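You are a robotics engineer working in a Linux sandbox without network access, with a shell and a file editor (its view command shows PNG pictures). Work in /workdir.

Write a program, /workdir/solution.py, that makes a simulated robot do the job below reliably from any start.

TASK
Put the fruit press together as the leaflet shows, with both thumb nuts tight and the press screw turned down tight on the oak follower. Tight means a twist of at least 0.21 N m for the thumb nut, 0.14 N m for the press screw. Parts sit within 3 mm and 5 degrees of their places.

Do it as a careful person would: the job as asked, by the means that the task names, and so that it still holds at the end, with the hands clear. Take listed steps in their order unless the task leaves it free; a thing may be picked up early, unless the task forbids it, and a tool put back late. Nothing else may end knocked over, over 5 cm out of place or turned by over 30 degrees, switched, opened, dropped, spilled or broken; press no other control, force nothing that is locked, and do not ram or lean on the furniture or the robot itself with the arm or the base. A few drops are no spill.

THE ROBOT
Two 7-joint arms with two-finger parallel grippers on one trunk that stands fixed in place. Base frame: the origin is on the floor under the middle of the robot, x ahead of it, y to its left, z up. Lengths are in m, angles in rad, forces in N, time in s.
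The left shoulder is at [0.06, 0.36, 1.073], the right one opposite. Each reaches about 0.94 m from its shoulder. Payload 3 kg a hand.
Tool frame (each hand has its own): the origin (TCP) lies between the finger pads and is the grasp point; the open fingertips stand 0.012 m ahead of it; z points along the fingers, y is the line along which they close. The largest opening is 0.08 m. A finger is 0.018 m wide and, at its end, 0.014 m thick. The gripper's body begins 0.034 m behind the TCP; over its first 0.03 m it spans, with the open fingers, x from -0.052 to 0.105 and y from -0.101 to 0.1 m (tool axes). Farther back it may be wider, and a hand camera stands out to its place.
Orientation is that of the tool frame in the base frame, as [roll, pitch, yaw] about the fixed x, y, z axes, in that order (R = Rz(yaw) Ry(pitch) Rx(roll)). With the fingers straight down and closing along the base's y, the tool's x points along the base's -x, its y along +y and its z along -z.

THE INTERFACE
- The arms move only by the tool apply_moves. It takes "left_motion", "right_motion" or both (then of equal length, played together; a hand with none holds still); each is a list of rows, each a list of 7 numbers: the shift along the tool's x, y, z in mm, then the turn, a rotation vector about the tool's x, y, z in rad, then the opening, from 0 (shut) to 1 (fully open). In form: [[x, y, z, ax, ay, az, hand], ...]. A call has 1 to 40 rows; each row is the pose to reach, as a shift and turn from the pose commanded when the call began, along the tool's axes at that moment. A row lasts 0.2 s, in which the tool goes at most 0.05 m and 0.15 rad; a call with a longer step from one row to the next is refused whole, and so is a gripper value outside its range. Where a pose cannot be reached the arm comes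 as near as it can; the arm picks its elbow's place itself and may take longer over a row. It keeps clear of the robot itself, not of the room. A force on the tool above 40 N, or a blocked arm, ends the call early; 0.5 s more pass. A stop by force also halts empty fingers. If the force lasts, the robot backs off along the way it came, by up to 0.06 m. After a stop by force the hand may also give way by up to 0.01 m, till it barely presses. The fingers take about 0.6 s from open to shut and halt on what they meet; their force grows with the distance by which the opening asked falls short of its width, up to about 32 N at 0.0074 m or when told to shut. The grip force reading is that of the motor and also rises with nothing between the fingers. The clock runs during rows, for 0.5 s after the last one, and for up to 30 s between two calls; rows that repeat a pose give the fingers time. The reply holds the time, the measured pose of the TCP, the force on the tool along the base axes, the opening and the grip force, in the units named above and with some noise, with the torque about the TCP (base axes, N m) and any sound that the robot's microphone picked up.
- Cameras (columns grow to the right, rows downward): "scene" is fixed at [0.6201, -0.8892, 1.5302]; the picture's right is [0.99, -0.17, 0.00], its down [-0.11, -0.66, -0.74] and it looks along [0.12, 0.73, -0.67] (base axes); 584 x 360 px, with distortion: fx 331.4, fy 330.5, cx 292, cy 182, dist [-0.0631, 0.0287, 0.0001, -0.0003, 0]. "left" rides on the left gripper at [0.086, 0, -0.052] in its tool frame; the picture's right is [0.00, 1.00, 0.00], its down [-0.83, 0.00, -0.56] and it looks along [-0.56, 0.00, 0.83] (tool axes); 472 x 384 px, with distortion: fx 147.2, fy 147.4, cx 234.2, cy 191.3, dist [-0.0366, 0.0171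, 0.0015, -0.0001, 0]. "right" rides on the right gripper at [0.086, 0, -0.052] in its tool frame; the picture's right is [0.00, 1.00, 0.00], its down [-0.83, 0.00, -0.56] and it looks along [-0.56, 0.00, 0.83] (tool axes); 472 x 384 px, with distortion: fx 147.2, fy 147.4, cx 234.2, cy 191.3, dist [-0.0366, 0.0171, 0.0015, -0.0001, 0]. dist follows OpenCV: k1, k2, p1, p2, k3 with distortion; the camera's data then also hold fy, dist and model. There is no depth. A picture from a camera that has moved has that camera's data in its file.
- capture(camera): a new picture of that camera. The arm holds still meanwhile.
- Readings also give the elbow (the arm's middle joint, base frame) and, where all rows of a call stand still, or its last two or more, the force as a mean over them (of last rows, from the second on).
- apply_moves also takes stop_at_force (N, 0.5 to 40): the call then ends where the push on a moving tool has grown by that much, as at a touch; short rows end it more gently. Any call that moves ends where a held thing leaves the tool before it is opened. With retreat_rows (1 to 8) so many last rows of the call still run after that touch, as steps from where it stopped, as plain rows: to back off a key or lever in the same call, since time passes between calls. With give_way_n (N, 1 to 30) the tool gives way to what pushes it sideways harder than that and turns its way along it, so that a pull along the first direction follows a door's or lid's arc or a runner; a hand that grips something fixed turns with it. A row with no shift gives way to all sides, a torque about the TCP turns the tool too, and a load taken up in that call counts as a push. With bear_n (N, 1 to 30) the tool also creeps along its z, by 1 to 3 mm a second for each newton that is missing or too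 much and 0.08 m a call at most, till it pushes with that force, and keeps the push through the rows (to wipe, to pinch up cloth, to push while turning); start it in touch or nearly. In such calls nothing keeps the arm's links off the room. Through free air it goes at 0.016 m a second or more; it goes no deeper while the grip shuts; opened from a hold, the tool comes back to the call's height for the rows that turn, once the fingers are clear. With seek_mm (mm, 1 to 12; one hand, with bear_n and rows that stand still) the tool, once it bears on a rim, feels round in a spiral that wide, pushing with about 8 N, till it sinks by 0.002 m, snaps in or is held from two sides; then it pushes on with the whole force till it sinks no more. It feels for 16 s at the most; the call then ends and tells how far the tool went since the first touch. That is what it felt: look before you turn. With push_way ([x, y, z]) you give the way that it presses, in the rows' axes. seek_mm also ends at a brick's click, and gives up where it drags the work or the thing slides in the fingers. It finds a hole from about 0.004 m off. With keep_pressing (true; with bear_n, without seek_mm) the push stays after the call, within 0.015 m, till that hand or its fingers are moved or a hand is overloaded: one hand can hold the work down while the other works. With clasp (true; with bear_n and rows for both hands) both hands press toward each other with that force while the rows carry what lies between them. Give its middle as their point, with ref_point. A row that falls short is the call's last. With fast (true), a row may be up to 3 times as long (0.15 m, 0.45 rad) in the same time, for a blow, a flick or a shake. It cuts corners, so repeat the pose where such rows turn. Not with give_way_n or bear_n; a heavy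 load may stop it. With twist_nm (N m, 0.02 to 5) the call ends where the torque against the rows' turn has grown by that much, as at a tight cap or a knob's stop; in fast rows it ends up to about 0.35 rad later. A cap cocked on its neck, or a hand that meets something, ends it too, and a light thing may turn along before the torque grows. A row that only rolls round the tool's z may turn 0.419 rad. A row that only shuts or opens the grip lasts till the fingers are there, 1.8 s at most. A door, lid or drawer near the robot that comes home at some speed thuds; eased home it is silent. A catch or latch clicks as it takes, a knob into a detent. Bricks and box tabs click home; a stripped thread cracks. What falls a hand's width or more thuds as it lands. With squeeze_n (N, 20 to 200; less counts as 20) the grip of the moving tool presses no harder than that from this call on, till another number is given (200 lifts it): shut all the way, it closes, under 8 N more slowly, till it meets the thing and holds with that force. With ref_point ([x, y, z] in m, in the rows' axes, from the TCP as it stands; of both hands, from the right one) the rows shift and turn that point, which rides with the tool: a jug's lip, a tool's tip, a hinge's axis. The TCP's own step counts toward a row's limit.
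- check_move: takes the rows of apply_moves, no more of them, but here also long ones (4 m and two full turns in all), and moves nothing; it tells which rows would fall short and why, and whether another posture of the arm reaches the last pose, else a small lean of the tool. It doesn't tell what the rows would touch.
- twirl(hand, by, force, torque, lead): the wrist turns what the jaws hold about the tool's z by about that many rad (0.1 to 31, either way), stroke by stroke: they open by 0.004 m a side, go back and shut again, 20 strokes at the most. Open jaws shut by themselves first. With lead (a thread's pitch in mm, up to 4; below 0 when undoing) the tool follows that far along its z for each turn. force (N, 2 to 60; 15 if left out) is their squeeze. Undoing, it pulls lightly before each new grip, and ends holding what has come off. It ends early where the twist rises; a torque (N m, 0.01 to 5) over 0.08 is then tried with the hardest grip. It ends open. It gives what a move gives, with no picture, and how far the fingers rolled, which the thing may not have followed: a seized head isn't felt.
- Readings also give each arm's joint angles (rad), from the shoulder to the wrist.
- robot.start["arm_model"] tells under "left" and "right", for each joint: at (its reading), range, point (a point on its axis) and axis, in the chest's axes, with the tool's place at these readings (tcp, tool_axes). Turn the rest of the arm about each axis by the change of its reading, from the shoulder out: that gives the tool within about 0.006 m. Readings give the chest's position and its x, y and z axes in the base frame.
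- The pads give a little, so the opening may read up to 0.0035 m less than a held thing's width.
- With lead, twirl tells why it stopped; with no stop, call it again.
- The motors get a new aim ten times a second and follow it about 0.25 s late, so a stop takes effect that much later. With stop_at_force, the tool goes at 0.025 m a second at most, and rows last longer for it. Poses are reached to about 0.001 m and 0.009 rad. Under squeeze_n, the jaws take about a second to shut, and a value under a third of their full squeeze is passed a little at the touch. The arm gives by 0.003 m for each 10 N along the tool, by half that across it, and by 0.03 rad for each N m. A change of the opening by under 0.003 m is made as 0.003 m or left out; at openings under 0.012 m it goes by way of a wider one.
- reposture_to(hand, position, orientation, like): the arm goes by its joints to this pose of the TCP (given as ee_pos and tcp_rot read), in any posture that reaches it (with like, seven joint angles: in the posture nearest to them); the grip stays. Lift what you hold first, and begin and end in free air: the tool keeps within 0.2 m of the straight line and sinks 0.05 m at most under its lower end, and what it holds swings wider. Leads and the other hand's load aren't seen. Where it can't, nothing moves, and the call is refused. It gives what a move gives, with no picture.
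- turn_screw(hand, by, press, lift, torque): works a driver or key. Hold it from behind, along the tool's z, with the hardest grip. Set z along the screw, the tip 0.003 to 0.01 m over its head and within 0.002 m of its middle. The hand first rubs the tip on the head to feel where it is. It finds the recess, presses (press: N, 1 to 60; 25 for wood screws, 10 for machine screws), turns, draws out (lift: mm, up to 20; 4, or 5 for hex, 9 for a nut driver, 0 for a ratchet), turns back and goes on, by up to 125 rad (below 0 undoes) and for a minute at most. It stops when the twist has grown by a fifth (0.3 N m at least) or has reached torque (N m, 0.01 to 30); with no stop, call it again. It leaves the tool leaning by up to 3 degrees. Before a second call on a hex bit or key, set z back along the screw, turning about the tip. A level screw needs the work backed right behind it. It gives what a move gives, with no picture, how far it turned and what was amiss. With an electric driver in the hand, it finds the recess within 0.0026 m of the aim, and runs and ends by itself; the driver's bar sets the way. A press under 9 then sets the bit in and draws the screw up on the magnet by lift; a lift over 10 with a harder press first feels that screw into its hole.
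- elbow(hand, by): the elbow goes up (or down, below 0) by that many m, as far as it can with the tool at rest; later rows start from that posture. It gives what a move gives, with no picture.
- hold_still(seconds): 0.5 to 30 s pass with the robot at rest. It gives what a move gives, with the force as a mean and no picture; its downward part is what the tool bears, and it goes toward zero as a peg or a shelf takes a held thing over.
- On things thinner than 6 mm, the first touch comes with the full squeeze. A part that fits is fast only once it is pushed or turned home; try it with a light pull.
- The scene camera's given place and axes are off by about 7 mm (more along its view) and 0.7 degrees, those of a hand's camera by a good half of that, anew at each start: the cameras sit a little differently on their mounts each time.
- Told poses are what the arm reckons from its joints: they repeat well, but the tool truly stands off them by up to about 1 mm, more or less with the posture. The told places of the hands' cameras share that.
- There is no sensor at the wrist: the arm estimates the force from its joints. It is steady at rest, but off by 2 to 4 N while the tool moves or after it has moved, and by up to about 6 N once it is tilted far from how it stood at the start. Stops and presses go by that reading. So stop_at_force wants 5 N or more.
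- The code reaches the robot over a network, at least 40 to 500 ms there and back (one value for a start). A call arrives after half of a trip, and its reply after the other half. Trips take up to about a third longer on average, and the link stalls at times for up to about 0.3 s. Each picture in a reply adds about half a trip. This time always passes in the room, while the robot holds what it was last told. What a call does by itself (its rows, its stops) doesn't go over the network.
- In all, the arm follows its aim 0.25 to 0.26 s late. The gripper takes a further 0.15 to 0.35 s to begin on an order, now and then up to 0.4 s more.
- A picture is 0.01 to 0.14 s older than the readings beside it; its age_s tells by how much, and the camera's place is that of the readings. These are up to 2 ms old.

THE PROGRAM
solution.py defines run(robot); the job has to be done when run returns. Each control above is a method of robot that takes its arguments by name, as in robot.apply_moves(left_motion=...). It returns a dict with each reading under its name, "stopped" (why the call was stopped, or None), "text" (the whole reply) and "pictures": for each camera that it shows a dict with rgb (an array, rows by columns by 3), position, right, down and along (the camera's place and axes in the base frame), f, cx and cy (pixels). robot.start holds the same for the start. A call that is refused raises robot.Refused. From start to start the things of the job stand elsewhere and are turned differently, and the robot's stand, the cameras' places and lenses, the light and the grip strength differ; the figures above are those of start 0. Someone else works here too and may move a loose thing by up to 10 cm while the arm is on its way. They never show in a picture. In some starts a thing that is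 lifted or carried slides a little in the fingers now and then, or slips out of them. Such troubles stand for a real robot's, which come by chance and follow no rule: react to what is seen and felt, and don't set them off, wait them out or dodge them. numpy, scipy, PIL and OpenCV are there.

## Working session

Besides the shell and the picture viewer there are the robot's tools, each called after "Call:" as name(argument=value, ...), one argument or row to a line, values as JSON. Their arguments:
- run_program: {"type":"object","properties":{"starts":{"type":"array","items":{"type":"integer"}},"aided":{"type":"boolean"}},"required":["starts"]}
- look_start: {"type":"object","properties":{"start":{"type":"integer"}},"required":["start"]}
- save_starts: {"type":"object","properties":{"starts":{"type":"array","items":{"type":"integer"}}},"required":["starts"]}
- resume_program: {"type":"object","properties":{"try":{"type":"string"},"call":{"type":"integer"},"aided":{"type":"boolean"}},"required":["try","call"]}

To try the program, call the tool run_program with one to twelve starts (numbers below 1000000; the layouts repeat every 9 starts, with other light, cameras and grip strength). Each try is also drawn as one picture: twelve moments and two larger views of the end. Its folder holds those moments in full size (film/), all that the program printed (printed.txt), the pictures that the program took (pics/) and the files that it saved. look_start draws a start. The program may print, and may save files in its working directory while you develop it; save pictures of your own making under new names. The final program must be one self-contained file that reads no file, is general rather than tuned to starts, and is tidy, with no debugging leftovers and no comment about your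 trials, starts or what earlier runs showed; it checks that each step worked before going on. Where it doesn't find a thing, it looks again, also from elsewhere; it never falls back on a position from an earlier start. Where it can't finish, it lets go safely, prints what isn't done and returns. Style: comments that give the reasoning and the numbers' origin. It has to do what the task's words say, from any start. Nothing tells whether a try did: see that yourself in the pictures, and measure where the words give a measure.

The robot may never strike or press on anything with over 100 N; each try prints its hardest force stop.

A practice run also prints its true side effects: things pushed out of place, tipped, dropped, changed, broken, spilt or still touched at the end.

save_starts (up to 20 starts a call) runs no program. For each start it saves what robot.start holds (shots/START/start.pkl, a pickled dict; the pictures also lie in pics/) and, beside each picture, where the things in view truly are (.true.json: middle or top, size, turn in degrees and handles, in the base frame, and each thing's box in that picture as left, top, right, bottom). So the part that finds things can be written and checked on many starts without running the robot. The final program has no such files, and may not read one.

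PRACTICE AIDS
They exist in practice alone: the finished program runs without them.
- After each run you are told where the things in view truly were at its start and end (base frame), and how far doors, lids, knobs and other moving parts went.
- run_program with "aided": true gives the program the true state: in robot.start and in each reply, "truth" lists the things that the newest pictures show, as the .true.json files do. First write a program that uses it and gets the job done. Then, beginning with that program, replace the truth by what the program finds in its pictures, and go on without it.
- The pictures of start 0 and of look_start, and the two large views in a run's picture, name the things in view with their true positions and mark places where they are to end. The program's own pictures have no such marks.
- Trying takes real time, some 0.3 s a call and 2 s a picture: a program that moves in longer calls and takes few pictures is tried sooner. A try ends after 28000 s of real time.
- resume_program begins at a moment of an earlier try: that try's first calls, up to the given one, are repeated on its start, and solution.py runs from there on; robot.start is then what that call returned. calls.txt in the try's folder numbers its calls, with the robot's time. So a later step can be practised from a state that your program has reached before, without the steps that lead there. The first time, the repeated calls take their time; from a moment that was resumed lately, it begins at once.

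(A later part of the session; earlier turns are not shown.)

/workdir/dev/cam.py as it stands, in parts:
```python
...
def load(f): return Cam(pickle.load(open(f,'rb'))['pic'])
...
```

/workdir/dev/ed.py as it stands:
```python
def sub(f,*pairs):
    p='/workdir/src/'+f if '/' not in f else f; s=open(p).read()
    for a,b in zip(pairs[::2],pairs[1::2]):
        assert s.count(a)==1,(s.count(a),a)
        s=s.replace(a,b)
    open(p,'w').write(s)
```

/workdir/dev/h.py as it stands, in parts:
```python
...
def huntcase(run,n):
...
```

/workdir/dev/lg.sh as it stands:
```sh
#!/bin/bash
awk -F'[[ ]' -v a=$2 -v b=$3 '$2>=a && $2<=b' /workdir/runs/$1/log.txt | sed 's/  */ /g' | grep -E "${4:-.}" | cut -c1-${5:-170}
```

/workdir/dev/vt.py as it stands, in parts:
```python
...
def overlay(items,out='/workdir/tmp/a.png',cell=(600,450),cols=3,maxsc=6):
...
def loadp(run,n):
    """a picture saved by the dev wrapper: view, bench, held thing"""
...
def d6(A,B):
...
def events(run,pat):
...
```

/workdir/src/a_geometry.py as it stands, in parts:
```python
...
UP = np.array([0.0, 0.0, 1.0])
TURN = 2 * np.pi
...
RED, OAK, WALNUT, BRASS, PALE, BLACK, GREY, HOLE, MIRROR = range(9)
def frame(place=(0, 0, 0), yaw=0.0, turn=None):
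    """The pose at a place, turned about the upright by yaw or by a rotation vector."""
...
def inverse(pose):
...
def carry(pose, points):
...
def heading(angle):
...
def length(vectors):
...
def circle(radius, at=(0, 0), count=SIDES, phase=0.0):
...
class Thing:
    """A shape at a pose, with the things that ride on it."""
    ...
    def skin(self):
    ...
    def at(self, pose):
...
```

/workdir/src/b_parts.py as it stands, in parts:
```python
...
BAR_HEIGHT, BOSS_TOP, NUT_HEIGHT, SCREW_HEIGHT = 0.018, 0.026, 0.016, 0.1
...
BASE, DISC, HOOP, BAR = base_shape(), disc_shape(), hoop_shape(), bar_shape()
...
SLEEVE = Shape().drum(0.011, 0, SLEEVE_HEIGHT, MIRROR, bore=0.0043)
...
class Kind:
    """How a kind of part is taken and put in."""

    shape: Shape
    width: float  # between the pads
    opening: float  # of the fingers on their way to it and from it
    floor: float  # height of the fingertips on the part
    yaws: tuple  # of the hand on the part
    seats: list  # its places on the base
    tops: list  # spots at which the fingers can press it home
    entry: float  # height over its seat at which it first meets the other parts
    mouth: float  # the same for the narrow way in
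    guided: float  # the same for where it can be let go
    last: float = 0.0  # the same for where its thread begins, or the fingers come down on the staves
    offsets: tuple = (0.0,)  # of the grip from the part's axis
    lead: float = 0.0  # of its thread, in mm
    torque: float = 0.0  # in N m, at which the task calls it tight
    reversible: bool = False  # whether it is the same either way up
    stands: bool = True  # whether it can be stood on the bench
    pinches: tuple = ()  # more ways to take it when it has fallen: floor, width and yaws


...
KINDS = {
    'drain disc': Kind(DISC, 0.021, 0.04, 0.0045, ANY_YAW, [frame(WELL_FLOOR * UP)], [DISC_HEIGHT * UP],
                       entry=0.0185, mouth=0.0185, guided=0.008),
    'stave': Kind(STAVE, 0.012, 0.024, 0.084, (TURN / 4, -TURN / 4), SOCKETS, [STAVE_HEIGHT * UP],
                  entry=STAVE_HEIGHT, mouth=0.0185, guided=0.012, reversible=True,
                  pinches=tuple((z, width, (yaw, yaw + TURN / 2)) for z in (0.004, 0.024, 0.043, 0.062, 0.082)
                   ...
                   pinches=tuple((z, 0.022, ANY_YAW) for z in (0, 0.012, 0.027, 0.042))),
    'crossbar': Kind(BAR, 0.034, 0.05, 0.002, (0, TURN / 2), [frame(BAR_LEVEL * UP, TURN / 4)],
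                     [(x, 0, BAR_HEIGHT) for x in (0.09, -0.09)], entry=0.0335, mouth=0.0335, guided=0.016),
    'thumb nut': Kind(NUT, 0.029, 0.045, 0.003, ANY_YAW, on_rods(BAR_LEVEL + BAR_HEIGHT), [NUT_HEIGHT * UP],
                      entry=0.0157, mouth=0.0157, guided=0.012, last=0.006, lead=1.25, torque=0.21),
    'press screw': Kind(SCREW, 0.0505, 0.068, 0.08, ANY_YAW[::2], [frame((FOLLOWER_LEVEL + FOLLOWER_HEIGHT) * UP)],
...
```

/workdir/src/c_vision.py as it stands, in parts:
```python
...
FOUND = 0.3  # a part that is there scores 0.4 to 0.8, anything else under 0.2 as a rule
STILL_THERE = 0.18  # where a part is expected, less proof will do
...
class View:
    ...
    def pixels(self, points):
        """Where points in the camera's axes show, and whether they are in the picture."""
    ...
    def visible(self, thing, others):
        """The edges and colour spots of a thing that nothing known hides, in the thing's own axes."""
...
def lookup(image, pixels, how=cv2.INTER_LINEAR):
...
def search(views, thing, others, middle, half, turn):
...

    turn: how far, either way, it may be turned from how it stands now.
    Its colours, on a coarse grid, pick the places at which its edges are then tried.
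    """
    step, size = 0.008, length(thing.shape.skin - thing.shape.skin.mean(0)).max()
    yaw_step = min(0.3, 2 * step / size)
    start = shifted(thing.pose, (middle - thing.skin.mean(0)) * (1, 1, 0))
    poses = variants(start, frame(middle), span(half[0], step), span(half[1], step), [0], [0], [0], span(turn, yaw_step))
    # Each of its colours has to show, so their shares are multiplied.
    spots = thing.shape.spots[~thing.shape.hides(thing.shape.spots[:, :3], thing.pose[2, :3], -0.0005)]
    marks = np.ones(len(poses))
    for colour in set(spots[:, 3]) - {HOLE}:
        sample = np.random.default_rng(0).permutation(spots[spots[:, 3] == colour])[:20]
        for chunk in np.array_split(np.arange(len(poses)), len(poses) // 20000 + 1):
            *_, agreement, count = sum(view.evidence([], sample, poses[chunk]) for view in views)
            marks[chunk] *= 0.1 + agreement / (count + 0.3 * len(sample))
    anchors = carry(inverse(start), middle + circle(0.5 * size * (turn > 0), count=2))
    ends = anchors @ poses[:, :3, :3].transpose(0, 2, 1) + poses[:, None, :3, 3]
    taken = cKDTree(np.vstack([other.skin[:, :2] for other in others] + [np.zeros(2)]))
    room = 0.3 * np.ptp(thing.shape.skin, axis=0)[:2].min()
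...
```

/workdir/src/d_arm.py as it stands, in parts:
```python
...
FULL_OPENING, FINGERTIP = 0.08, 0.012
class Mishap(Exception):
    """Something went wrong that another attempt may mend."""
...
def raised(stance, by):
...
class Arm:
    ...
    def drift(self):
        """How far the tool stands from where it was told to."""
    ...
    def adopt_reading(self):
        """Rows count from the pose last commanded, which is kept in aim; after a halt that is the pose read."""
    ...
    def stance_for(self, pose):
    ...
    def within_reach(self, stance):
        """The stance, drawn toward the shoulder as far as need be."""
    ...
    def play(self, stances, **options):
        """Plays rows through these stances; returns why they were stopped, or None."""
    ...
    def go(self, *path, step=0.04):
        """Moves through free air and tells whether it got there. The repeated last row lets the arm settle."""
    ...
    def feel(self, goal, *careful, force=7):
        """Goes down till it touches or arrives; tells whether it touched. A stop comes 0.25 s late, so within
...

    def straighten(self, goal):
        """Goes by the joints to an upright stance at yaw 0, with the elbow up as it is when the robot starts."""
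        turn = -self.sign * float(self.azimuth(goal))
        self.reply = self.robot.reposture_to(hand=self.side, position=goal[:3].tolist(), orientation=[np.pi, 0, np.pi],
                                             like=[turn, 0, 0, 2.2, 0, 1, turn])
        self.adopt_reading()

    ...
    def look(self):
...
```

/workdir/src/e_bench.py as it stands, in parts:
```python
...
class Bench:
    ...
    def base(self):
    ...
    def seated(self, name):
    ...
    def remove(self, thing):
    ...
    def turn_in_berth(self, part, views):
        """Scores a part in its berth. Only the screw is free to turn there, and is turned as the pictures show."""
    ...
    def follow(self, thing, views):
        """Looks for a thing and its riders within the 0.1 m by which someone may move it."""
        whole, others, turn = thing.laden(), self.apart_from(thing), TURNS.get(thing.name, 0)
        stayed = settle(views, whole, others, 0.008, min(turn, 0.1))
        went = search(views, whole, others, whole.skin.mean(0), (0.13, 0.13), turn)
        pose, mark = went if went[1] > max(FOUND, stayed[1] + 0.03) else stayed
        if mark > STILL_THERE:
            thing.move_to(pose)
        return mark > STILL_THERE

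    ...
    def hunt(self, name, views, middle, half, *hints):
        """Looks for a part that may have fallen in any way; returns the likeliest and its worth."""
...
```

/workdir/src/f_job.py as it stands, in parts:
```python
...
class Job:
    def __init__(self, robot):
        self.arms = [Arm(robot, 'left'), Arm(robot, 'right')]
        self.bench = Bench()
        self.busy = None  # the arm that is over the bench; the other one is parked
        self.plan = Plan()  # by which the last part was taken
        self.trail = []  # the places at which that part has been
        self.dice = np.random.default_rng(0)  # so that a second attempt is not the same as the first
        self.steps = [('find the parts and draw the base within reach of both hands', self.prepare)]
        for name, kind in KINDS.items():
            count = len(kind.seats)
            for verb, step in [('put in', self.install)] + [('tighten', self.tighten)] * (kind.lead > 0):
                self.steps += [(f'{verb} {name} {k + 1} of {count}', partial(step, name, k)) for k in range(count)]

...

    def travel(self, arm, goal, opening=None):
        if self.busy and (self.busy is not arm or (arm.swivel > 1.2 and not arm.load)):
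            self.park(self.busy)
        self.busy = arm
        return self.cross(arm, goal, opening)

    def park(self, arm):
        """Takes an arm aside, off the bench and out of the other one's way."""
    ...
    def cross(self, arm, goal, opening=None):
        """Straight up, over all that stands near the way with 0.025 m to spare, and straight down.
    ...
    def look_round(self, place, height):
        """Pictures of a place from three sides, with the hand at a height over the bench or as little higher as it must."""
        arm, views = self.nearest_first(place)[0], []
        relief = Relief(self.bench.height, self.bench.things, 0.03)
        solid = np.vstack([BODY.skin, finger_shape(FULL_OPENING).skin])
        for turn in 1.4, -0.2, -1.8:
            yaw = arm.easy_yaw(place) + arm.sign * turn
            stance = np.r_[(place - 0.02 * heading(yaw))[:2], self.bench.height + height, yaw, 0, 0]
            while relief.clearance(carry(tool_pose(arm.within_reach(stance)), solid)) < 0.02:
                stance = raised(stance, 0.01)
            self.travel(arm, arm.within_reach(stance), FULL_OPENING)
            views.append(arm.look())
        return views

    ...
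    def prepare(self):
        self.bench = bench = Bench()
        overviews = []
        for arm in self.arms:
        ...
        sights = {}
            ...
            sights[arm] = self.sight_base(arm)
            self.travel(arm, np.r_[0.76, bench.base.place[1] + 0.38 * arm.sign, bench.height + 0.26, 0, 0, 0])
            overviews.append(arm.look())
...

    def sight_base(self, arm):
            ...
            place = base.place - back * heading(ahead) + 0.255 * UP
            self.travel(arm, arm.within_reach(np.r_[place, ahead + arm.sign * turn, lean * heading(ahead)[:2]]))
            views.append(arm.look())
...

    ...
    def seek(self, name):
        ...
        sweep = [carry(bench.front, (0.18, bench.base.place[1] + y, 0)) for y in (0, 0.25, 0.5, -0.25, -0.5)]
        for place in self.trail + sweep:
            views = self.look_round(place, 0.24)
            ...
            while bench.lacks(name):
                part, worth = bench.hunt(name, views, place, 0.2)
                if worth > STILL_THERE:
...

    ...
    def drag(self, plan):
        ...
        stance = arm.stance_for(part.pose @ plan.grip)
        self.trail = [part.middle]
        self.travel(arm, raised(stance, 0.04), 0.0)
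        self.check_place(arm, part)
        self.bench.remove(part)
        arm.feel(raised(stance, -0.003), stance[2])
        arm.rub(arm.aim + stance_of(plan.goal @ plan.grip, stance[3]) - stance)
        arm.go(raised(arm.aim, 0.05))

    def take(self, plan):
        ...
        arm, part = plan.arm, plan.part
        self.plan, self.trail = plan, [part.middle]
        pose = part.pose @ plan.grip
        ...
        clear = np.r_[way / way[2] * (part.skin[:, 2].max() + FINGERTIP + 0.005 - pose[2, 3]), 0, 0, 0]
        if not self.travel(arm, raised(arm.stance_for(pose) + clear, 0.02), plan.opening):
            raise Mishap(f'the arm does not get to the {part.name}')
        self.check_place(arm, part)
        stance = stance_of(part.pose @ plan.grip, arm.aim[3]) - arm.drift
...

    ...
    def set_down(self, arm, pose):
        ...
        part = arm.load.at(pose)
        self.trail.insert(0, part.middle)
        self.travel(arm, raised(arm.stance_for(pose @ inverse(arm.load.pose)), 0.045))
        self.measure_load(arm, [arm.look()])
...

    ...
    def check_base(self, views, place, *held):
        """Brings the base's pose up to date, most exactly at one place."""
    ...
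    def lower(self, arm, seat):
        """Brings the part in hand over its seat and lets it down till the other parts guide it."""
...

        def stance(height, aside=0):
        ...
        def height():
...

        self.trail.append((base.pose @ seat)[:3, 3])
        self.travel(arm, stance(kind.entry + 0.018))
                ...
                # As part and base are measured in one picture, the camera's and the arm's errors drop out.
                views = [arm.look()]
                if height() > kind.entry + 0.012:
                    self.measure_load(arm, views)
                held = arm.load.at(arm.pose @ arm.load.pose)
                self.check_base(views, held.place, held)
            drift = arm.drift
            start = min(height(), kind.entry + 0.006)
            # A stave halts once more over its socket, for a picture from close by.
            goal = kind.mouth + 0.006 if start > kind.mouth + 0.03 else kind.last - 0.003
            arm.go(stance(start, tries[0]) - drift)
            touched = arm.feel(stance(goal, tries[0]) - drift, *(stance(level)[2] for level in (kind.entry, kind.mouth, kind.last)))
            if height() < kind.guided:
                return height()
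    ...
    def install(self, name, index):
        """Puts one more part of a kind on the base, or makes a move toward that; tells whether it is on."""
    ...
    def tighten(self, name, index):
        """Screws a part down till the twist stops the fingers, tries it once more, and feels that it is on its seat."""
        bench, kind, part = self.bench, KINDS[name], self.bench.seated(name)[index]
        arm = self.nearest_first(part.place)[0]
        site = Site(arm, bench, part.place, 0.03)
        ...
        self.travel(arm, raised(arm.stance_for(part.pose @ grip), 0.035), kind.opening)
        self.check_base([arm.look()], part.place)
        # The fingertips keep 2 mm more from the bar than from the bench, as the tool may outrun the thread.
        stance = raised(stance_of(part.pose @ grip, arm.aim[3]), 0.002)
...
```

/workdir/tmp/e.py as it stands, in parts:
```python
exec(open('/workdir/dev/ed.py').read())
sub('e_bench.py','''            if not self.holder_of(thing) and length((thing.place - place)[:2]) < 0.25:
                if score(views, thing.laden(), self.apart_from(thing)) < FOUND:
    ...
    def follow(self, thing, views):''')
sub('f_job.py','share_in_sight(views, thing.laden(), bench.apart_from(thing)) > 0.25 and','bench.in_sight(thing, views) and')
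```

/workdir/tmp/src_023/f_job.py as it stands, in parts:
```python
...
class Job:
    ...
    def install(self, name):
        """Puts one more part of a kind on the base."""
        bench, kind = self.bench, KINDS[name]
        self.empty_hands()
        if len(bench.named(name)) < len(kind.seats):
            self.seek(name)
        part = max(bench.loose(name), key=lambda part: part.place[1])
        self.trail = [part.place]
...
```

```bash
cd /workdir && cat src/a_geometry.py | sed -n 1,330p
```

```text
"""Puts the fruit press together with two arms and their hand cameras.

Every part has a small solid model. The models serve to find the parts in the pictures, to measure
how a part sits in the fingers, and to choose grips that reach and touch nothing else.
Lengths are in m, angles in rad, forces in N. A pose is a 4 x 4 matrix.
"""
from dataclasses import dataclass, replace
from functools import cached_property, partial
from itertools import chain, islice, product

import cv2
import numpy as np
from scipy.spatial import ConvexHull, cKDTree
from scipy.spatial.transform import Rotation
from scipy.stats import siegelslopes

# ----------------------------------------------------------------------------------------------
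# Poses and solids
# ----------------------------------------------------------------------------------------------

UP = np.array([0.0, 0.0, 1.0])
TURN = 2 * np.pi
SIDES = 24  # a 24-gon stays within 1 % of its circle
RED, OAK, WALNUT, BRASS, PALE, BLACK, GREY, HOLE, MIRROR = range(9)


def frame(place=(0, 0, 0), yaw=0.0, turn=None):
    """The pose at a place, turned about the upright by yaw or by a rotation vector."""
    pose = np.eye(4)
    pose[:3, :3] = Rotation.from_rotvec((0, 0, yaw) if turn is None else turn).as_matrix()
    pose[:3, 3] = place
    return pose


def inverse(pose):
    return np.linalg.inv(pose)


def carry(pose, points):
    return np.asarray(points) @ pose[:3, :3].T + pose[:3, 3]


def shifted(pose, shift):
    return frame(shift) @ pose


def heading(angle):
    angle = np.asarray(angle, float)
    return np.stack([np.cos(angle), np.sin(angle), 0 * angle], -1)


def bearing(vector):
    return np.arctan2(vector[1], vector[0])


def length(vectors):
    return np.linalg.norm(vectors, axis=-1)


def unit(vectors):
    return vectors / np.maximum(length(vectors), 1e-12)[..., None]


def circle(radius, at=(0, 0), count=SIDES, phase=0.0):
    return radius * heading(phase + TURN * np.arange(count) / count) + [*at, 0]


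def rectangle(size, at=(0, 0), yaw=0.0):
    corners = np.array([[1, 1, 0], [-1, 1, 0], [-1, -1, 0], [1, -1, 0]]) * [*size, 0] / 2
    return carry(frame([*at, 0], yaw), corners)


def along(start, end, spacing):
    """Evenly spaced points of a line, without its ends."""
    count = max(1, int(length(end - start) / spacing))
    return start + (np.arange(count)[:, None] + 0.5) / count * (end - start)


class Shape:
    """A solid made of upright prisms, with the edges and colours by which it is recognised."""

    EDGE_SPACING = 0.004  # about 4 pixels in a close view
    SKIN_SPACING = 0.008  # as thick as the thinnest obstacle, a tie rod

    def __init__(self, bevel=0.0):
        self.bevel = bevel  # the radius to which its outer edges are rounded
        self.hulls = np.zeros((0, SIDES + 2, 4))  # per prism its planes: inside, n . p + d < 0
        self.balls = np.zeros((0, 4))  # per prism a sphere round it
        self.corners = np.zeros((0, 3))
        self.skin = np.zeros((0, 3))  # points all over its surface
        self.coat = np.zeros((0, 4))  # their normals and colours
        self.edges = np.zeros((0, 16))  # point, tangent, the two faces' normals and widths, darkness, bevel
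        self.barrels = []  # round sides, whose outline depends on the viewer
        self.spots = np.zeros((0, 4))  # point, colour

    def block(self, outline, low, high, colour=MIRROR):
        """A convex prism that blocks the view and the hand, but whose edges are not looked for."""
        ahead = np.roll(outline, -1, 0)
        normals = np.cross(unit(ahead - outline), UP)
        planes = np.vstack([np.c_[normals, -(normals * outline).sum(1)], [0, 0, -1, low], [0, 0, 1, -high]])
        self.hulls = np.concatenate([self.hulls, [np.resize(planes, (SIDES + 2, 4))]])
        middle = outline.mean(0)
        radius = np.hypot(length(outline - middle).max(), (high - low) / 2)
        self.balls = np.vstack([self.balls, [*middle[:2], (low + high) / 2, radius]])
        self.corners = np.vstack([self.corners, outline + low * UP, outline + high * UP])
        sides = [np.vstack([a, along(a, b, self.SKIN_SPACING)]) for a, b in zip(outline, ahead)]
        rim, outward = np.vstack(sides), np.repeat(normals, [len(side) for side in sides], 0)
        rings = int(length(rim - middle).min() / self.SKIN_SPACING) + 1
        lid = np.vstack([middle + (rim - middle) * k / rings for k in range(rings)])
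        levels = np.linspace(low, high, int((high - low) / self.SKIN_SPACING) + 2)
        skin = np.vstack([rim + z * UP for z in levels] + [lid + low * UP, lid + high * UP])
        _, kept = np.unique(np.round(skin / (0.6 * self.SKIN_SPACING)), axis=0, return_index=True)
        facing = np.vstack([outward] * len(levels) + [0 * lid - UP, 0 * lid + UP])
        self.skin = np.vstack([self.skin, skin[kept]])
        self.coat = np.vstack([self.coat, np.c_[facing[kept], np.full(len(kept), colour)]])
        return self

    def ring_block(self, inner, outer, low, high, colour):
        count = 16
        inside, outside = circle(inner, count=count), circle(outer, count=count)
        for k in range(count):
            self.block(np.array([inside[k - 1], outside[k - 1], outside[k], inside[k]]), low, high, colour)
        return self

    def add_edge(self, points, tangent, first, second, widths, dark=False):
        rows = np.zeros((len(points), 16))
        rows[:, :3], rows[:, 3:6], rows[:, 6:9], rows[:, 9:12] = points, tangent, first, second
        rows[:, 12:] = *widths, dark, 0 if dark else self.bevel
        self.edges = np.vstack([self.edges, rows])

    def add_spots(self, points, colour):
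        if colour != MIRROR:
            self.spots = np.vstack([self.spots, np.c_[points, np.full(len(points), colour)]])

    def rim(self, radius, z, at=(0, 0), facing=1, side=1, widths=(1, 1), dark=False):
        """A round edge between a level face (facing up or down) and a wall (side: out or in)."""
        normals = circle(1, count=int(np.clip(TURN * radius / self.EDGE_SPACING, 16 - 10 * dark, 64)))
        self.add_edge(radius * normals + [*at, z], np.cross(UP, normals), facing * UP, side * normals, widths, dark)
        return self

    def border(self, outline, z, facing=1, side=1, widths=(1, 1), dark=False):
        for start, end in zip(outline, np.roll(outline, -1, 0)):
            tangent = unit(end - start)
            spacing = np.clip(self.EDGE_SPACING, *(length(end - start) / np.array([24, 6.1])))
            self.add_edge(along(start, end, spacing) + z * UP, tangent, facing * UP,
                          side * np.cross(tangent, UP), widths, dark)
        return self

    def prism(self, outline, low, high, colour):
        self.block(outline, low, high, colour)
        sides = np.roll(outline, -1, 0) - outline
        normals, widths = np.cross(unit(sides), UP), length(sides)
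        for z, facing in (low, -1), (high, 1):
            self.border(outline, z, facing, widths=(widths.min(), high - low))
            inset = 0.8 * outline + 0.2 * outline.mean(0) + z * UP
            self.add_spots(np.vstack([along(a, b, 0.03) for a, b in zip(inset, np.roll(inset, -1, 0))]), colour)
        for k, corner in enumerate(outline):
            self.add_edge(along(corner + low * UP, corner + high * UP, 2 * self.EDGE_SPACING), UP,
                          normals[k - 1], normals[k], (widths[k - 1], widths[k]))
            middle = corner + sides[k] / 2
            self.add_spots(along(middle + low * UP, middle + high * UP, 0.03), colour)
        return self

    def drum(self, radius, low, high, colour, at=(0, 0), bore=0.0, ends=None):
        """A cylinder, whose ends may have another colour. Its bore is only a dark mark."""
        self.block(circle(radius, at), low, high, colour).barrels.append((*at, low, high, radius))
        for z, facing in (low, -1), (high, 1):
            self.rim(radius, z, at, facing, widths=(radius - bore, high - low))
            self.add_spots(circle(0.6 * radius + 0.4 * bore, at, 6) + z * UP, colour if ends is None else ends)
            if bore:
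                self.hole(bore, z, at, facing)
        for point in circle(radius, at, 6):
            self.add_spots(along(point + low * UP, point + high * UP, 0.03), colour)
        return self

    def hole(self, radius, z, at=(0, 0), facing=1):
        self.add_spots([[*at, z]], HOLE)
        return self.rim(radius, z, at, facing, side=-1, dark=True)

    def slot(self, outline, z):
        self.add_spots([outline.mean(0) + z * UP], HOLE)
        return self.border(outline, z, side=-1, dark=True)

    def join(self, other, pose):
        """Adds another shape that stands upright on this one."""
        pose = frame(pose[:3, 3], bearing(pose[:3, 0]))
        self.hulls = np.concatenate([self.hulls, other.hulls @ inverse(pose)])
        self.balls = np.vstack([self.balls, np.c_[carry(pose, other.balls[:, :3]), other.balls[:, 3]]])
        self.corners = np.vstack([self.corners, carry(pose, other.corners)])
        self.skin = np.vstack([self.skin, carry(pose, other.skin)])
        self.coat = np.vstack([self.coat, np.c_[other.coat[:, :3] @ pose[:3, :3].T, other.coat[:, 3]]])
        self.spots = np.vstack([self.spots, np.c_[carry(pose, other.spots[:, :3]), other.spots[:, 3]]])
        ways = (other.edges[:, 3:12].reshape(-1, 3) @ pose[:3, :3].T).reshape(-1, 9)
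        self.edges = np.vstack([self.edges, np.c_[carry(pose, other.edges[:, :3]), ways, other.edges[:, 12:]]])
        for x, y, low, high, radius in other.barrels:
            x, y, z = carry(pose, (x, y, 0))
            self.barrels.append((x, y, z + low, z + high, radius))
        return self

    @cached_property
    def rests(self):
        """The ways that may point down when the shape lies on a level top: its centre is then over a face."""
        planes, centre = ConvexHull(self.corners).equations, self.skin.mean(0)
        feet = centre - planes[:, :3] * (planes @ [*centre, 1])[:, None]
        return np.unique(planes[(feet @ planes[:, :3].T + planes[:, 3]).max(1) < 1e-6, :3].round(5), axis=0)

    def outline(self, eye, focal):
        """The edges that face an eye: points, tangents and, at holes, the way to the dark side."""
        points, tangents, first, second = np.split(self.edges[:, :12], 4, axis=1)
        sight = unit(eye - points)
        facing = np.c_[(first * sight).sum(1), (second * sight).sum(1)]
        pixels = facing * self.edges[:, 12:14] * (focal / length(eye - points))[:, None]
        # A crease within 3 pixels of the next edge cannot be told from it.
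        kept = (facing.max(1) > 0) & ((facing.min(1) <= 0) | (pixels.min(1) > 3))
        # A rounded edge shows at the middle of its rounding, or where the line of sight grazes it.
        outward, grazed = first + second, np.cross(tangents, sight)
        grazed *= np.sign((grazed * outward).sum(1))[:, None]
        shown = unit(np.where(facing.min(1)[:, None] > 0, outward, grazed))
        points = points + self.edges[:, 15:] * (shown - outward / (1 + (first * second).sum(1))[:, None])
        rows = [np.c_[points, tangents, second * self.edges[:, 14:15]][kept]]
        for x, y, low, high, radius in self.barrels:
            toward = eye[:2] - (x, y)
            if length(toward) > 1.5 * radius:
                for normal in heading(bearing(toward) + np.arccos(radius / length(toward)) * np.array([1, -1])):
                    foot = radius * normal + (x, y, 0)
                    line = along(foot + low * UP, foot + high * UP, self.EDGE_SPACING)
                    rows.append(np.c_[line, np.tile([*UP, 0, 0, 0], (len(line), 1))])
        return np.vstack(rows)

    def hides(self, points, eye, margin):
        """Which points the shape, grown by a margin, hides from the eye."""
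        sight = eye - points
        offsets = self.balls[None, :, :3] - points[:, None]
        nearest = np.clip(np.einsum('pbk,pk->pb', offsets, sight) / (sight ** 2).sum(1)[:, None], 0, 1)
        rays, prisms = np.nonzero(length(offsets - nearest[..., None] * sight[:, None]) < self.balls[:, 3] + 0.002)
        planes = self.hulls[prisms]
        outside = np.einsum('nsk,nk->ns', planes[..., :3], points[rays]) + planes[..., 3] - margin
        rate = np.einsum('nsk,nk->ns', planes[..., :3], sight[rays])
        crossing = -outside / np.where(rate == 0, 1e-12, rate)
        enters = np.where(rate < 0, crossing, 0).max(1, initial=0)
        leaves = np.where(rate >= 0, crossing, 1).min(1, initial=1)
        return np.isin(np.arange(len(points)), rays[enters < leaves])

    def gap(self, points, enough):
        """The least distance of some points from the shape; distances above 'enough' are not told."""
        near = ((points[:, None] - self.balls[None, :, :3]) ** 2).sum(-1) < (self.balls[:, 3] + enough) ** 2
        for prism in np.flatnonzero(near.any(0)):
            planes = self.hulls[prism]
            enough = min(enough, (points[near[:, prism]] @ planes[:, :3].T + planes[:, 3]).max(1).min())
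        return enough


class Thing:
    """A shape at a pose, with the things that ride on it."""

    def __init__(self, name, shape, pose):
        self.name, self.shape, self.pose = name, shape, pose
        self.riders = []
        self.original = self  # a thing that is tried at other poses must not hide itself

    @property
    def place(self):
        return self.pose[:3, 3]

    @property
    def skin(self):
        return carry(self.pose, self.shape.skin)

    @property
    def middle(self):
        return carry(self.pose, (self.shape.skin.min(0) + self.shape.skin.max(0)) / 2)

    @property
    def tilt(self):
        return np.arccos(np.clip(self.pose[2, 2], -1, 1))

    def overturned(self):
        return self.at(self.pose @ frame(self.shape.skin[:, 2].max() * UP, turn=(TURN / 2, 0, 0)))

    def resting(self, down, floor):
        """The thing, tipped about its middle till one of its own ways points down, and set on a floor."""
        tip = Rotation.align_vectors([-UP], [self.pose[:3, :3] @ down])[0].as_rotvec()
        pose = frame(self.middle, turn=tip) @ shifted(self.pose, -self.middle)
        return self.at(shifted(pose, (floor - carry(pose, self.shape.corners)[:, 2].min()) * UP))

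    def at(self, pose):
        twin = Thing(self.name, self.shape, pose)
        twin.original = self.original
        return twin

    def move_to(self, pose):
        for rider in self.riders:
            rider.move_to(pose @ inverse(self.pose) @ rider.pose)
        self.pose = pose

    def laden(self):
        """The thing and its riders as one solid."""
        shape = Shape()
        for member in [self, *self.riders]:
            shape.join(member.shape, inverse(self.pose) @ member.pose)
        whole = self.at(self.pose)
        whole.shape = shape
        return whole


class Relief:
    """How high some things reach over each spot of a floor, with a margin round them."""

    CELL, CORNER, CELLS = 0.004, np.array([0.2, -1.2]), np.array([300, 600])

    def __init__(self, floor, things, margin=0.0):
        tops = np.full(self.CELLS, floor, np.float32)
        for thing in things:
            np.maximum.at(tops, self.cells(thing.skin), thing.skin[:, 2])
        brush = cv2.getStructuringElement(cv2.MORPH_ELLIPSE, (2 * round(margin / self.CELL) + 1,) * 2)
        self.tops = cv2.dilate(cv2.morphologyEx(tops, cv2.MORPH_CLOSE, np.ones((5, 5))), brush)

    def cells(self, points):
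        cells = np.clip(((points[..., :2] - self.CORNER) / self.CELL).astype(int), 0, self.CELLS - 1)
        return cells[..., 0], cells[..., 1]

    def clearance(self, points):
        """How far a set of points, or each of several sets, could sink before it touches."""
        return (points[..., 2] - self.tops[self.cells(points)]).min(-1)
```

```bash
cd /workdir && for s in 47 49; do grep -A60 "setdown sleeve" runs/027_start$s/log.txt | grep -E "setdown|hunt" | head -5 | cut -c1-150; done; for d in runs/024_* runs/027_*; do echo -n "$(basename $d):"; awk '/apply/{f=($0 ~ / F /)} /adopt/{ if(!f){l=$0; gsub(/[][]/," ",l); split(l,a," "); if (sqrt(a[4]^2+a[5]^2+a[6]^2)>6 || sqrt(a[7]^2+a[8]^2+a[9]^2)>60) printf " %s", a[1]}} /twirl|repos/{f=1}' $d/log.txt | cut -c1-100; echo; done | grep -v "^$"
```

```text
[461 1328] setdown sleeve [0.6003 0.6098 0.8123] tilt 180 [ 0.597  0.605  0.804 -2.284  0.813  0.939]
[476 1362] hunt sleeve 0.2 [0.7899 0.5473 0.7513] tilt 90 worth 0.12
[483 1385] hunt sleeve 0.2 [0.655  0.4621 0.7883] tilt 180 worth 0.08
[489 1411] hunt sleeve 0.2 [ 0.8571 -0.2114  0.7513] tilt 90 worth 0.13
[496 1441] hunt sleeve 0.2 [0.7176 0.1363 0.8777] tilt 15 worth 0.19
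[415 1133] setdown sleeve [0.5945 0.6039 0.8123] tilt 180 [ 0.587  0.59   0.792 -2.038  0.56   1.108]
[430 1165] hunt sleeve 0.2 [0.6093 0.3946 0.7513] tilt 90 worth 0.21
[437 1188] hunt sleeve 0.02 [0.5876 0.3544 0.7957] tilt 9 worth 0.12
[444 1208] hunt sleeve 0.2 [0.604  0.45   0.7513] tilt 90 worth 0.21
[451 1236] hunt sleeve 0.02 [0.6398 0.4709 0.7883] tilt 180 worth 0.05
024_start24: 318
024_start25:
024_start26:
024_start27:
024_start28:
024_start29:
024_start30:
024_start31: 379 502
024_start32: 67 320
027_start42: 89
027_start43: 438 442 445 448 451 454 457 460 466 469 476
027_start44:
027_start45: 55 74
027_start46: 387 429
027_start47: 400 559
027_start48: 43 89 263 269 271 273 275 277 279 281 283 285 287 289 291 293 294 295 296 297 298 299 300 301 303 3
027_start49: 76 342 525
027_start50:
```

```bash
cd /workdir && export OMP_NUM_THREADS=1; for x in "024_start24 318" "024_start31 379" "024_start31 502" "024_start32 67" "027_start42 89" "027_start45 55" "027_start45 74" "027_start46 387" "027_start46 429" "027_start47 400" "027_start48 43" "027_start48 263" "027_start49 76"; do set -- $x; dev/lg.sh $1 $2 $2 "apply|adopt" 150 | tr '\n' ' '; echo; done; dev/lg.sh 027_start48 258 267 "setdown|take|apply" 150
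cat > dev/t25.py <<'E'
exec(open('/workdir/dev/h.py').read().split("if __name__")[0])
items=[]
for run,n,p in [('027_start47',476,(0.6003,0.6098)),('027_start49',430,(0.5945,0.6039))]:
    t,w,middle,half,hints,views,b=huntcase(run,n)
    h=Thing('sleeve',SLEEVE,frame((*p,b.height)))
    t,w=b.hunt('sleeve',views,middle,half,h); print(t.middle,t.tilt,w)
    items+=[(v,[t],b.things,f'{w:.2f}') for v in views]
    for v in views:
        e,s=v.visible(t,b.things); pts=carry(inverse(v.pose),t.middle+circle(0.008,count=6)+0.036*UP); print(lookup(v.colours[PALE],v.pixels(pts)[0][None]).round(1))
overlay(items,cell=(250,220),cols=6,maxsc=3)
E
python dev/t25.py
```

```text
[318 739] apply r 2 [0.6873, -0.0657, 0.952] [11.1, 5.5, -31.7] 0.0339 43.7  [318 739] adopt [ 0.7 0.5 -15.2 3.3 -5.9 -12. ] 
[379 882] apply r 31 [0.7387, -0.2179, 1.0243] [0.1, 0.5, 0.3] 0.0 21.0 stopped in row 12 (right hand): the held thing left the tool {'heard': 'thud'} [379 882] adopt [ 35.3 243.6 183. -610.9 -739.7 740.6] 
[502 1278] apply r 25 [0.8021, -0.2875, 0.9476] [1.0, 0.6, -0.3] 0.0 21.8 stopped in row 7 (right hand): the held thing left the tool; {'heard': 'thud [502 1278] adopt [ 90.1 166.9 89.2 493.8 352.8 1426. ] 
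[67 166] apply l 21 [0.6831, 0.2154, 0.9385] [-2.2, 1.1, 2.3] 0.0 35.1 stopped in row 4 (left hand): the held thing left the tool;  [67 166] adopt [ 57.2 319.6 -51. -447.2 -4.2 4.5] 
[89 269] apply l 2 [0.6228, 0.2703, 0.8324] [-0.1, 0.4, -1.8] 0.0442 0.0 J [-1.38 1.54 1.22] [89 269] adopt [ 0.5 0.1 17. 1.3 -14.9 0.3] 
[55 141] apply l 21 [0.6267, 0.2893, 0.9465] [2.1, -2.8, 0.1] 0.0 24.8 stopped in row 4 (left hand): the held thing left the tool; J [0. 0.22 0.12] [55 141] adopt [-103. 337.6 -42.5 150.8 3.5 -0.6] 
[74 202] apply l 21 [0.6261, 0.2898, 0.9374] [2.1, -2.7, -0.2] 0.0 24.1 stopped in row 4 (left hand): the held thing left the tool; J [0.02 0.24 0.11] [74 202] adopt [-103.6 338.1 -51.6 145.8 0.7 1.9] 
[387 1017] apply r 22 [0.9238, -0.1154, 0.9679] [1.2, 1.7, 1.6] 0.0195 0.0 stopped in row 5 (right hand): the held thing left the tool; J [0.27 1.04 0 [387 1017] adopt [ 266.4 -224.2 -38. -11.6 5.7 -10.3] 
[429 1136] apply l 17 [0.545, 0.4896, 0.9124] [0.6, 0.6, -0.8] 0.0 24.6 stopped in row 4 (left hand): the held thing left the tool; J [-0.51 0.12 0.24 [429 1136] adopt [-105.5 255.5 -119.6 738.1 -0.4 -1.6] 
[400 1139] apply r 29 [0.9074, -0.223, 0.9677] [4.2, 0.8, 2.4] 0.0 33.0 stopped in row 5 (right hand): the held thing left the tool; J [-0.16 0.97 0.5 [400 1139] adopt [ 227.2 -226.5 -38. -1526.1 620.3 -367.1] 
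[43 133] apply l 3 [0.861, 0.3159, 0.8002] [1.9, 0.3, -0.6] 0.0 21.0 J [-0.13 1.06 0.23] [43 133] adopt [-1.8 1.3 -7.6 2.9 -6.4 -0.7] 
[263 766] apply r 6 [0.5699, -0.6413, 0.987] [0.3, 0.1, -1.3] 0.0319 27.0 J [-1.45 0.65 0.88] [263 766] adopt [ 1.2 27.8 106. 236. 15. -41.7] 
[76 204] apply l 21 [0.713, 0.3361, 0.9376] [-0.3, -1.7, -0.9] 0.0 21.8 stopped in row 4 (left hand): the held thing left the tool; J [-0.23 0.48 0.3  [76 204] adopt [-27.3 350.5 -51.7 496.4 0.1 2. ] 
[259 755] apply r 2 [0.5822, -0.3672, 0.797] [1.5, -1.1, -0.1] 0.0441 0.0 J [-0.62 0.5 0.55]
[260 757] apply r 4 F [0.582, -0.3675, 0.778] [0.7, 0.5, -0.2] 0.0441 0.0 J [-0.61 0.56 0.54]
[261 759] apply r 1 [0.582, -0.3675, 0.7781] [0.6, 0.5, -0.2] 0.0319 26.7 J [-0.61 0.56 0.54]
[261 759] setdown stave [ 0.5726 -0.6677 0.8461] tilt 180 [ 0.569 -0.669 0.836 0.339 0.699 0.247]
[262 766] apply r 27 [0.5695, -0.6409, 0.9882] [0.6, 1.0, -1.7] 0.0319 27.3 J [-1.45 0.64 0.88]
[263 766] apply r 6 [0.5699, -0.6413, 0.987] [0.3, 0.1, -1.3] 0.0319 27.0 J [-1.45 0.65 0.88]
[265 768] apply r 4 [0.5676, -0.6691, 0.8758] [1.8, -0.1, -1.0] 0.0319 26.6 J [-1.29 0.84 0.57]
[266 772] apply r 14 F [0.5672, -0.6689, 0.8362] [1.0, 0.5, -0.1] 0.0319 26.7 stopped in row 14 (right hand): the force on the tool change J [-1.29 0.
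[267 773] apply r 1 [0.5672, -0.6689, 0.8362] [1.0, 0.5, -0.5] 0.0441 0.0 J [-1.29 0.92 0.56]
[0.602  0.6105 0.7763] 3.1415926325163688 0.6997230260059456
[[0.4 0.6 0.4 0.5 0.5 0.4]]
[[0.7 0.7 0.7 0.7 0.7 0.7]]
[[0.9 0.9 0.9 0.9 0.9 0.9]]
[0.5968 0.6041 0.7763] 3.1415926325163688 0.7453619921324298
[[0.4 0.4 0.3 0.3 0.5 0.5]]
[[1. 1. 1. 1. 1. 1.]]
[[0.7 0.8 0.8 0.9 0.9 0.8]]
```

View /workdir/tmp/a.png

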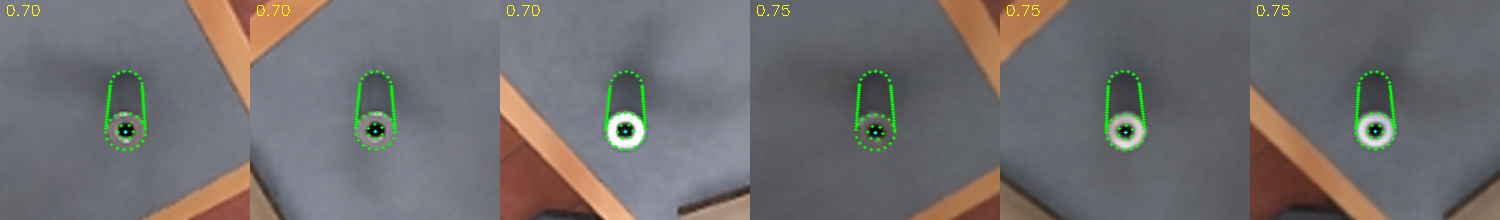

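```bash
cd /workdir && export OMP_NUM_THREADS=1; cp -r src src_bak_027; cat > tmp/e1.py <<'E'
exec(open('/workdir/dev/ed.py').read())
sub('c_vision.py', """    # Each of its colours has to show, so their shares are multiplied.
""", """    # Each of its colours has to show, so their shares are multiplied. Bare steel has only its holes to go by.
""", "for colour in set(spots[:, 3]) - {HOLE}:", "for colour in set(spots[:, 3]) - {HOLE} or {HOLE}:")
sub('e_bench.py', """        pose, mark = went if went[1] > max(FOUND, stayed[1] + 0.03) else stayed
""", """        # Two good finds that do not overlap are two things, and this one has stayed.
        another = stayed[1] > FOUND and length(went[0][:3, 3] - thing.place) > 0.8 * np.ptp(thing.shape.skin[:, 0])
        pose, mark = went if went[1] > max(FOUND, stayed[1] + 0.03) and not another else stayed
""")
sub('b_parts.py', """    offsets: tuple = (0.0,)""", """    ledges: tuple = ()  # the same for where it has to be rubbed off a ledge
    offsets: tuple = (0.0,)""",
"""    'crossbar': Kind(BAR,""", """    # The bar's holes have 1 mm of play round the rods' ends, and 0.5 mm round the shoulders 0.02 m lower.
    'crossbar': Kind(BAR,""",
"""[(x, 0, BAR_HEIGHT) for x in (0.09, -0.09)], entry=0.0335, mouth=0.0335, guided=0.016),""",
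"""[(x, 0, BAR_HEIGHT) for x in (0.09, -0.09)],
                     entry=0.0335, mouth=0.0335, guided=0.012, ledges=(0.0335, 0.0135)),""",
"entry=0.0157, mouth=0.0157, guided=0.012,", "entry=0.0157, mouth=0.0157, guided=0.0105,")
sub('d_arm.py', """    def straighten(self, goal):""", """    def stir(self):
        \"\"\"Rubs the load round in a spiral of 3 mm, 2.5 mm or 8 N deep, till it is held from the side.\"\"\"
        middle = raised(self.aim, self.drift[2] - 0.0025)
        spiral = [middle + np.r_[0.003 * share * heading(4 * TURN * share), 0, 0, 0] for share in np.linspace(0, 1, 40)]
        self.play([middle])
        self.play(spiral, stop_at_force=10)
        self.play([middle])
        self.adopt_reading()

    def straighten(self, goal):""")
sub('f_job.py', """    def travel(self, arm, goal, opening=None):
        if self.busy and (self.busy is not arm or (arm.swivel > 1.2 and not arm.load)):
            self.park(self.busy)
        self.busy = arm
        return self.cross(arm, goal, opening)
""", """    def approach(self, arm, goal, opening=None):
        \"\"\"Brings an arm as near to a stance as it can come; tells whether it got there.\"\"\"
        if self.busy and (self.busy is not arm or (arm.swivel > 1.2 and not arm.load)):
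            self.park(self.busy)
        self.busy = arm
        if self.cross(arm, goal, opening):
            return True
        # Rows can lead into a posture from which they get no further; parking undoes that.
        self.park(arm)
        return self.cross(arm, goal)

    def travel(self, arm, goal, opening=None):
        if not self.approach(arm, goal, opening):
            raise Mishap(f'the {arm.side} arm falls short')
""",
"            self.travel(arm, arm.within_reach(stance), FULL_OPENING)", "            self.approach(arm, arm.within_reach(stance), FULL_OPENING)",
"            self.travel(arm, np.r_[0.76, bench.base", "            self.approach(arm, np.r_[0.76, bench.base",
"            self.travel(arm, arm.within_reach(np.r_[place,", "            self.approach(arm, arm.within_reach(np.r_[place,",
"""        if not self.travel(arm, raised(arm.stance_for(pose) + clear, 0.02), plan.opening):
            raise Mishap(f'the arm does not get to the {part.name}')
""", """        self.travel(arm, raised(arm.stance_for(pose) + clear, 0.02), plan.opening)
""",
"self.trail = []  # the places at which that part has been", "self.trail = []  # that part, in the poses in which it has been or was to be",
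"""        for place in self.trail + sweep:""", """        for place in [trace.middle for trace in self.trail] + sweep:""",
"""bench.hunt(name, views, place, 0.2)""", """bench.hunt(name, views, place, 0.2, *(trace for trace in self.trail if trace.name == name))""",
"""        self.trail = [part.middle]
""", """        self.trail = [part.at(plan.goal)]
""",
"self.plan, self.trail = plan, [part.middle]", "self.plan, self.trail = plan, [part]",
"""        self.trail.insert(0, part.middle)
        self.travel(""", """        self.trail.insert(0, part)
        self.travel(""",
"self.trail.append((base.pose @ seat)[:3, 3])", "self.trail.append(arm.load.at(base.pose @ seat))",
"""        self.trail.insert(0, part.middle)
        raise""", """        self.trail.insert(0, part)
        raise""",
"""            drift = arm.drift
            start = min""", """            start = min""",
"""            arm.go(stance(start, tries[0]) - drift)
            touched = arm.feel(stance(goal, tries[0]) - drift, *(stance(level)[2] for level in (kind.entry, kind.mouth, kind.last)))
""", """            arm.go(stance(start, tries[0]) - arm.drift)
            for ledge in kind.ledges:
                sink(ledge)
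                arm.stir()
            touched = sink(goal)
""",
"""        self.trail.append(arm.load.at(""", """        def sink(goal):
            levels = kind.entry, kind.mouth, kind.last, *kind.ledges
            return arm.feel(raised(arm.aim, goal - height()), *(stance(level)[2] for level in levels))

        self.trail.append(arm.load.at(""")
E
python tmp/e1.py; cat > dev/t26.py <<'E'
exec(open('/workdir/dev/h.py').read().split("if __name__")[0])
for run,n in [('027_start47',476),('027_start49',430)]:
    t,w,middle,half,hints,views,b=huntcase(run,n)
    t,w=b.hunt('sleeve',views,middle,half); print(t.middle,t.tilt,w)
for d in sorted(glob.glob('/workdir/runs/02[457]_*')):
    run=os.path.basename(d); ev=events(run,'===== tighten|look'); out=[]
    for (n,a),(m,c) in zip(ev,ev[1:]):
        if 'tighten' in a and 'look' in c:
            v,b,_=loadp(run,m); name='thumb nut' if 'nut' in a else 'press screw'
            part=min(b.seated(name),key=lambda p:length(p.place-v.hand.place))
            out.append(f'{name[6]} {b.turn_in_berth(part,[v]):.2f}')
    print(run,*out[:9])
E
python dev/t26.py
```

```text
[0.6019 0.6107 0.7763] 3.141592653589793 0.6974776579461661
[0.5967 0.6042 0.7763] 3.141592638688632 0.7467546351364093
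024_start24 n 0.60 n 0.52 s 0.34
024_start25 n 0.63 n 0.55 s 0.55
024_start26 n 0.60 n 0.56 s 0.56
024_start27 n 0.55 n 0.09 n 0.37 s 0.52
024_start28 n 0.57 n 0.55 s 0.55
024_start29 n 0.58 n 0.48 s 0.58
024_start30 n 0.59 n 0.58 s 0.52
024_start31 n 0.60 n 0.60 s 0.53
024_start32 n 0.54 n 0.58 s 0.51
025_start33
025_start34
025_start35
025_start36
025_start37
025_start38
025_start39
025_start40
025_start41
027_start42 n 0.56 n 0.53 s 0.53
027_start43 n 0.59 n 0.55 s 0.49
027_start44 n 0.07 n 0.04 n 0.03 n 0.05 n 0.04 n -0.00
027_start45 n 0.57 n 0.54 s 0.52
027_start46 n 0.50 n 0.53 s 0.56
027_start47 n 0.60 n 0.51 s 0.55
027_start48
027_start49 n 0.58 n 0.54 s 0.34
027_start50 n 0.58 n 0.58 n 0.56 s 0.51
```

```bash
cd /workdir && export OMP_NUM_THREADS=1; grep -n "===== put in thumb nut 2\|===== put in press" runs/024_start27/log.txt; awk '/===== put in thumb nut 2/{f=1} /put in press/{f=0} f' runs/024_start27/log.txt | grep -E "=====|felt|twirl|touch|!!!|look|base|inhand|heard" | sed 's/  */ /g' | cut -c1-150
```

```text
490:[292 665] ===== put in thumb nut 2 of 2
564:[336 1121] ===== put in press screw 1 of 1
[292 665] ===== put in thumb nut 2 of 2
[294 672] look r drift [ 0.5 0. -1.9 -3.8 -2.6 4.6]
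[299 681] look r drift [-0.1 -0.2 -0. 1.8 -3.2 1.9]
[299 681] inhand thumb nut [-0.4 -0.2 -0.2] [-0. 1. 0.] 0.53
[299 681] base [-0. 0.3 0. ] [0. 0. 2.] 0.44
[301 685] felt thumb nut True [ 0. -0.7 8.1] [3. 3. 0.]
[302 687] ===== tighten thumb nut 1 of 2
[305 694] look l drift [ 0.7 -0.9 -0.9 2.8 0.3 5.2]
[305 694] base [ 1.5 -0.5 0. ] [ 0. 0. -1.] 0.49
[308 765] twirl l 0 [0.6358, 0.093, 0.9485] [-0.4, -1.1, -0.1] 0.0446 0.0 {'fingers rolled': 18.675, 'strokes': 7}
[309 831] twirl l 0 [0.635, 0.0937, 0.944] [-0.5, -0.1, -0.3] 0.0446 0.0 {'fingers rolled': 15.708, 'strokes': 6}
[310 868] twirl l 0 [0.6165, 0.1138, 0.9382] [-4.6, 1.8, 2.9] 0.0 29.3 the force on the tool passed its limit at 40 N (the readings {'fingers rolled':
[311 870] twirl l 0 [0.6161, 0.1131, 0.9393] [-0.7, 0.3, 0.7] 0.0 29.0 the jaws are shut, and hold nothing {'fingers rolled': 0.0, 'strokes': 0}
[312 872] twirl l 0 [0.6161, 0.1131, 0.9393] [-0.8, 0.4, 0.6] 0.0 29.3 the jaws are shut, and hold nothing {'fingers rolled': 0.0, 'strokes': 0}
[314 879] touch [0.6357 0.0931 0.9455] 1.4
[314 879] !!!!! Mishap the thumb nut is not tight on its seat
[314 879] ===== tighten thumb nut 1 of 2
[317 882] look l drift [-0. -0.2 -0.4 1.2 -3.5 -0.9]
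[317 882] base [ 3.8 -0.5 -0. ] [0. 0. 1.] 0.29
[320 898] twirl l 0 [0.6434, 0.0956, 0.9472] [-1.2, -0.9, 0.4] 0.045 0.0 the twist at the wrist rose to the torque asked for {'fingers rolled': 0.017,
[321 911] twirl l 0 [0.6436, 0.0952, 0.9473] [1.3, 0.2, -0.8] 0.045 0.0 the twist at the wrist rose to the torque asked for {'fingers rolled': 0.0, 's
[324 918] touch [0.6393 0.0935 0.9455] 1.3
[324 918] ===== tighten thumb nut 2 of 2
[327 925] look r drift [-1. 0.8 0.1 5.8 -3.4 -2.7]
[327 925] base [-1.4 1.2 0. ] [ 0. 0. -5.] 0.39
[330 997] twirl r 0 [0.6982, -0.1489, 0.9499] [1.3, 0.3, 0.5] 0.0445 0.0 {'fingers rolled': 18.326, 'strokes': 7}
[331 1064] twirl r 0 [0.6982, -0.1488, 0.9471] [1.6, 1.8, 2.4] 0.0445 0.1 {'fingers rolled': 15.708, 'strokes': 6}
[332 1101] twirl r 0 [0.6979, -0.1489, 0.9466] [0.7, 0.0, 0.1] 0.0445 0.0 the twist at the wrist rose to the torque asked for {'fingers rolled': 3.979
[333 1114] twirl r 0 [0.698, -0.1494, 0.9464] [0.3, -0.2, 0.3] 0.0445 0.1 the twist at the wrist rose to the torque asked for {'fingers rolled': 0.017
[336 1121] touch [ 0.7002 -0.1477 0.9455] 0.0
```

```bash
cd /workdir && export OMP_NUM_THREADS=1; cat > tmp/e1.py <<'E'
exec(open('/workdir/dev/ed.py').read())
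sub('f_job.py', """        self.bench.remove(part)
        self.trail.insert(0, part)
        raise Mishap(f'the {part.name} is not on its seat')
""", """        self.give_up_seat(part)

    def give_up_seat(self, part):
        \"\"\"Leaves a part that is not where it was put to be looked for anew.\"\"\"
        self.bench.remove(part)
        self.trail.insert(0, part)
        raise Mishap(f'the {part.name} is not on its seat')
""",
"""        bench, kind, part = self.bench, KINDS[name], self.bench.seated(name)[index]
        arm =""", """        bench, kind = self.bench, KINDS[name]
        if not self.install(name, len(kind.seats) - 1):
            return False
        part = bench.seated(name)[index]
        arm =""",
"""        self.check_base([arm.look()], part.place)
        # The fingertips keep""", """        views = [arm.look()]
        self.check_base(views, part.place)
        if bench.turn_in_berth(part, views) < STILL_THERE:
            self.give_up_seat(part)
        # The fingertips keep""")
E
python tmp/e1.py; cat > dev/t26.py <<'E'
exec(open('/workdir/dev/h.py').read().split("if __name__")[0])
items=[]
for d in sorted(glob.glob('/workdir/runs/02[47]_*')):
    run=os.path.basename(d); ev=events(run,'===== tighten|look'); out=[]
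    for (n,a),(m,c) in zip(ev,ev[1:]):
        if 'tighten press' in a and 'look' in c:
            v,b,_=loadp(run,m); name='press screw'
            part=b.seated(name)[0]; p=part.pose
            out.append(f'{b.turn_in_berth(part,[v]):.2f} {d6(p,part.pose)}'); items.append((v,[part],b.things,run))
    print(run,*out[:9])
overlay(items,cell=(200,160),cols=8,maxsc=3)
E
python dev/t26.py
```

```text
024_start24 0.34 [ 0. -0.  0.] [   0.    0. -499.]
024_start25 0.55 [-0.  0.  0.] [   0.    0. -166.]
024_start26 0.56 [0. 0. 0.] [  0.   0. 166.]
024_start27 0.52 [0. 0. 0.] [ 0.  0. -0.]
024_start28 0.55 [0. 0. 0.] [   0.    0. -111.]
024_start29 0.58 [ 0. -0.  0.] [  0.   0. 332.]
024_start30 0.52 [0. 0. 0.] [-0. -0. 55.]
024_start31 0.53 [0. 0. 0.] [   0.    0. -111.]
024_start32 0.51 [0. 0. 0.] [   0.    0. -111.]
027_start42 0.53 [-0.  0.  0.] [-0.  0. -0.]
027_start43 0.49 [-0.  0.  0.] [  0.   0. -55.]
027_start44
027_start45 0.52 [-0.  0.  0.] [ 0.  0. 55.]
027_start46 0.56 [0. 0. 0.] [   0.    0. -166.]
027_start47 0.55 [0. 0. 0.] [   0.    0. -111.]
027_start48
027_start49 0.34 [0. 0. 0.] [  0.   0. -55.]
027_start50 0.51 [0. 0. 0.] [   0.   -0. -111.]
```

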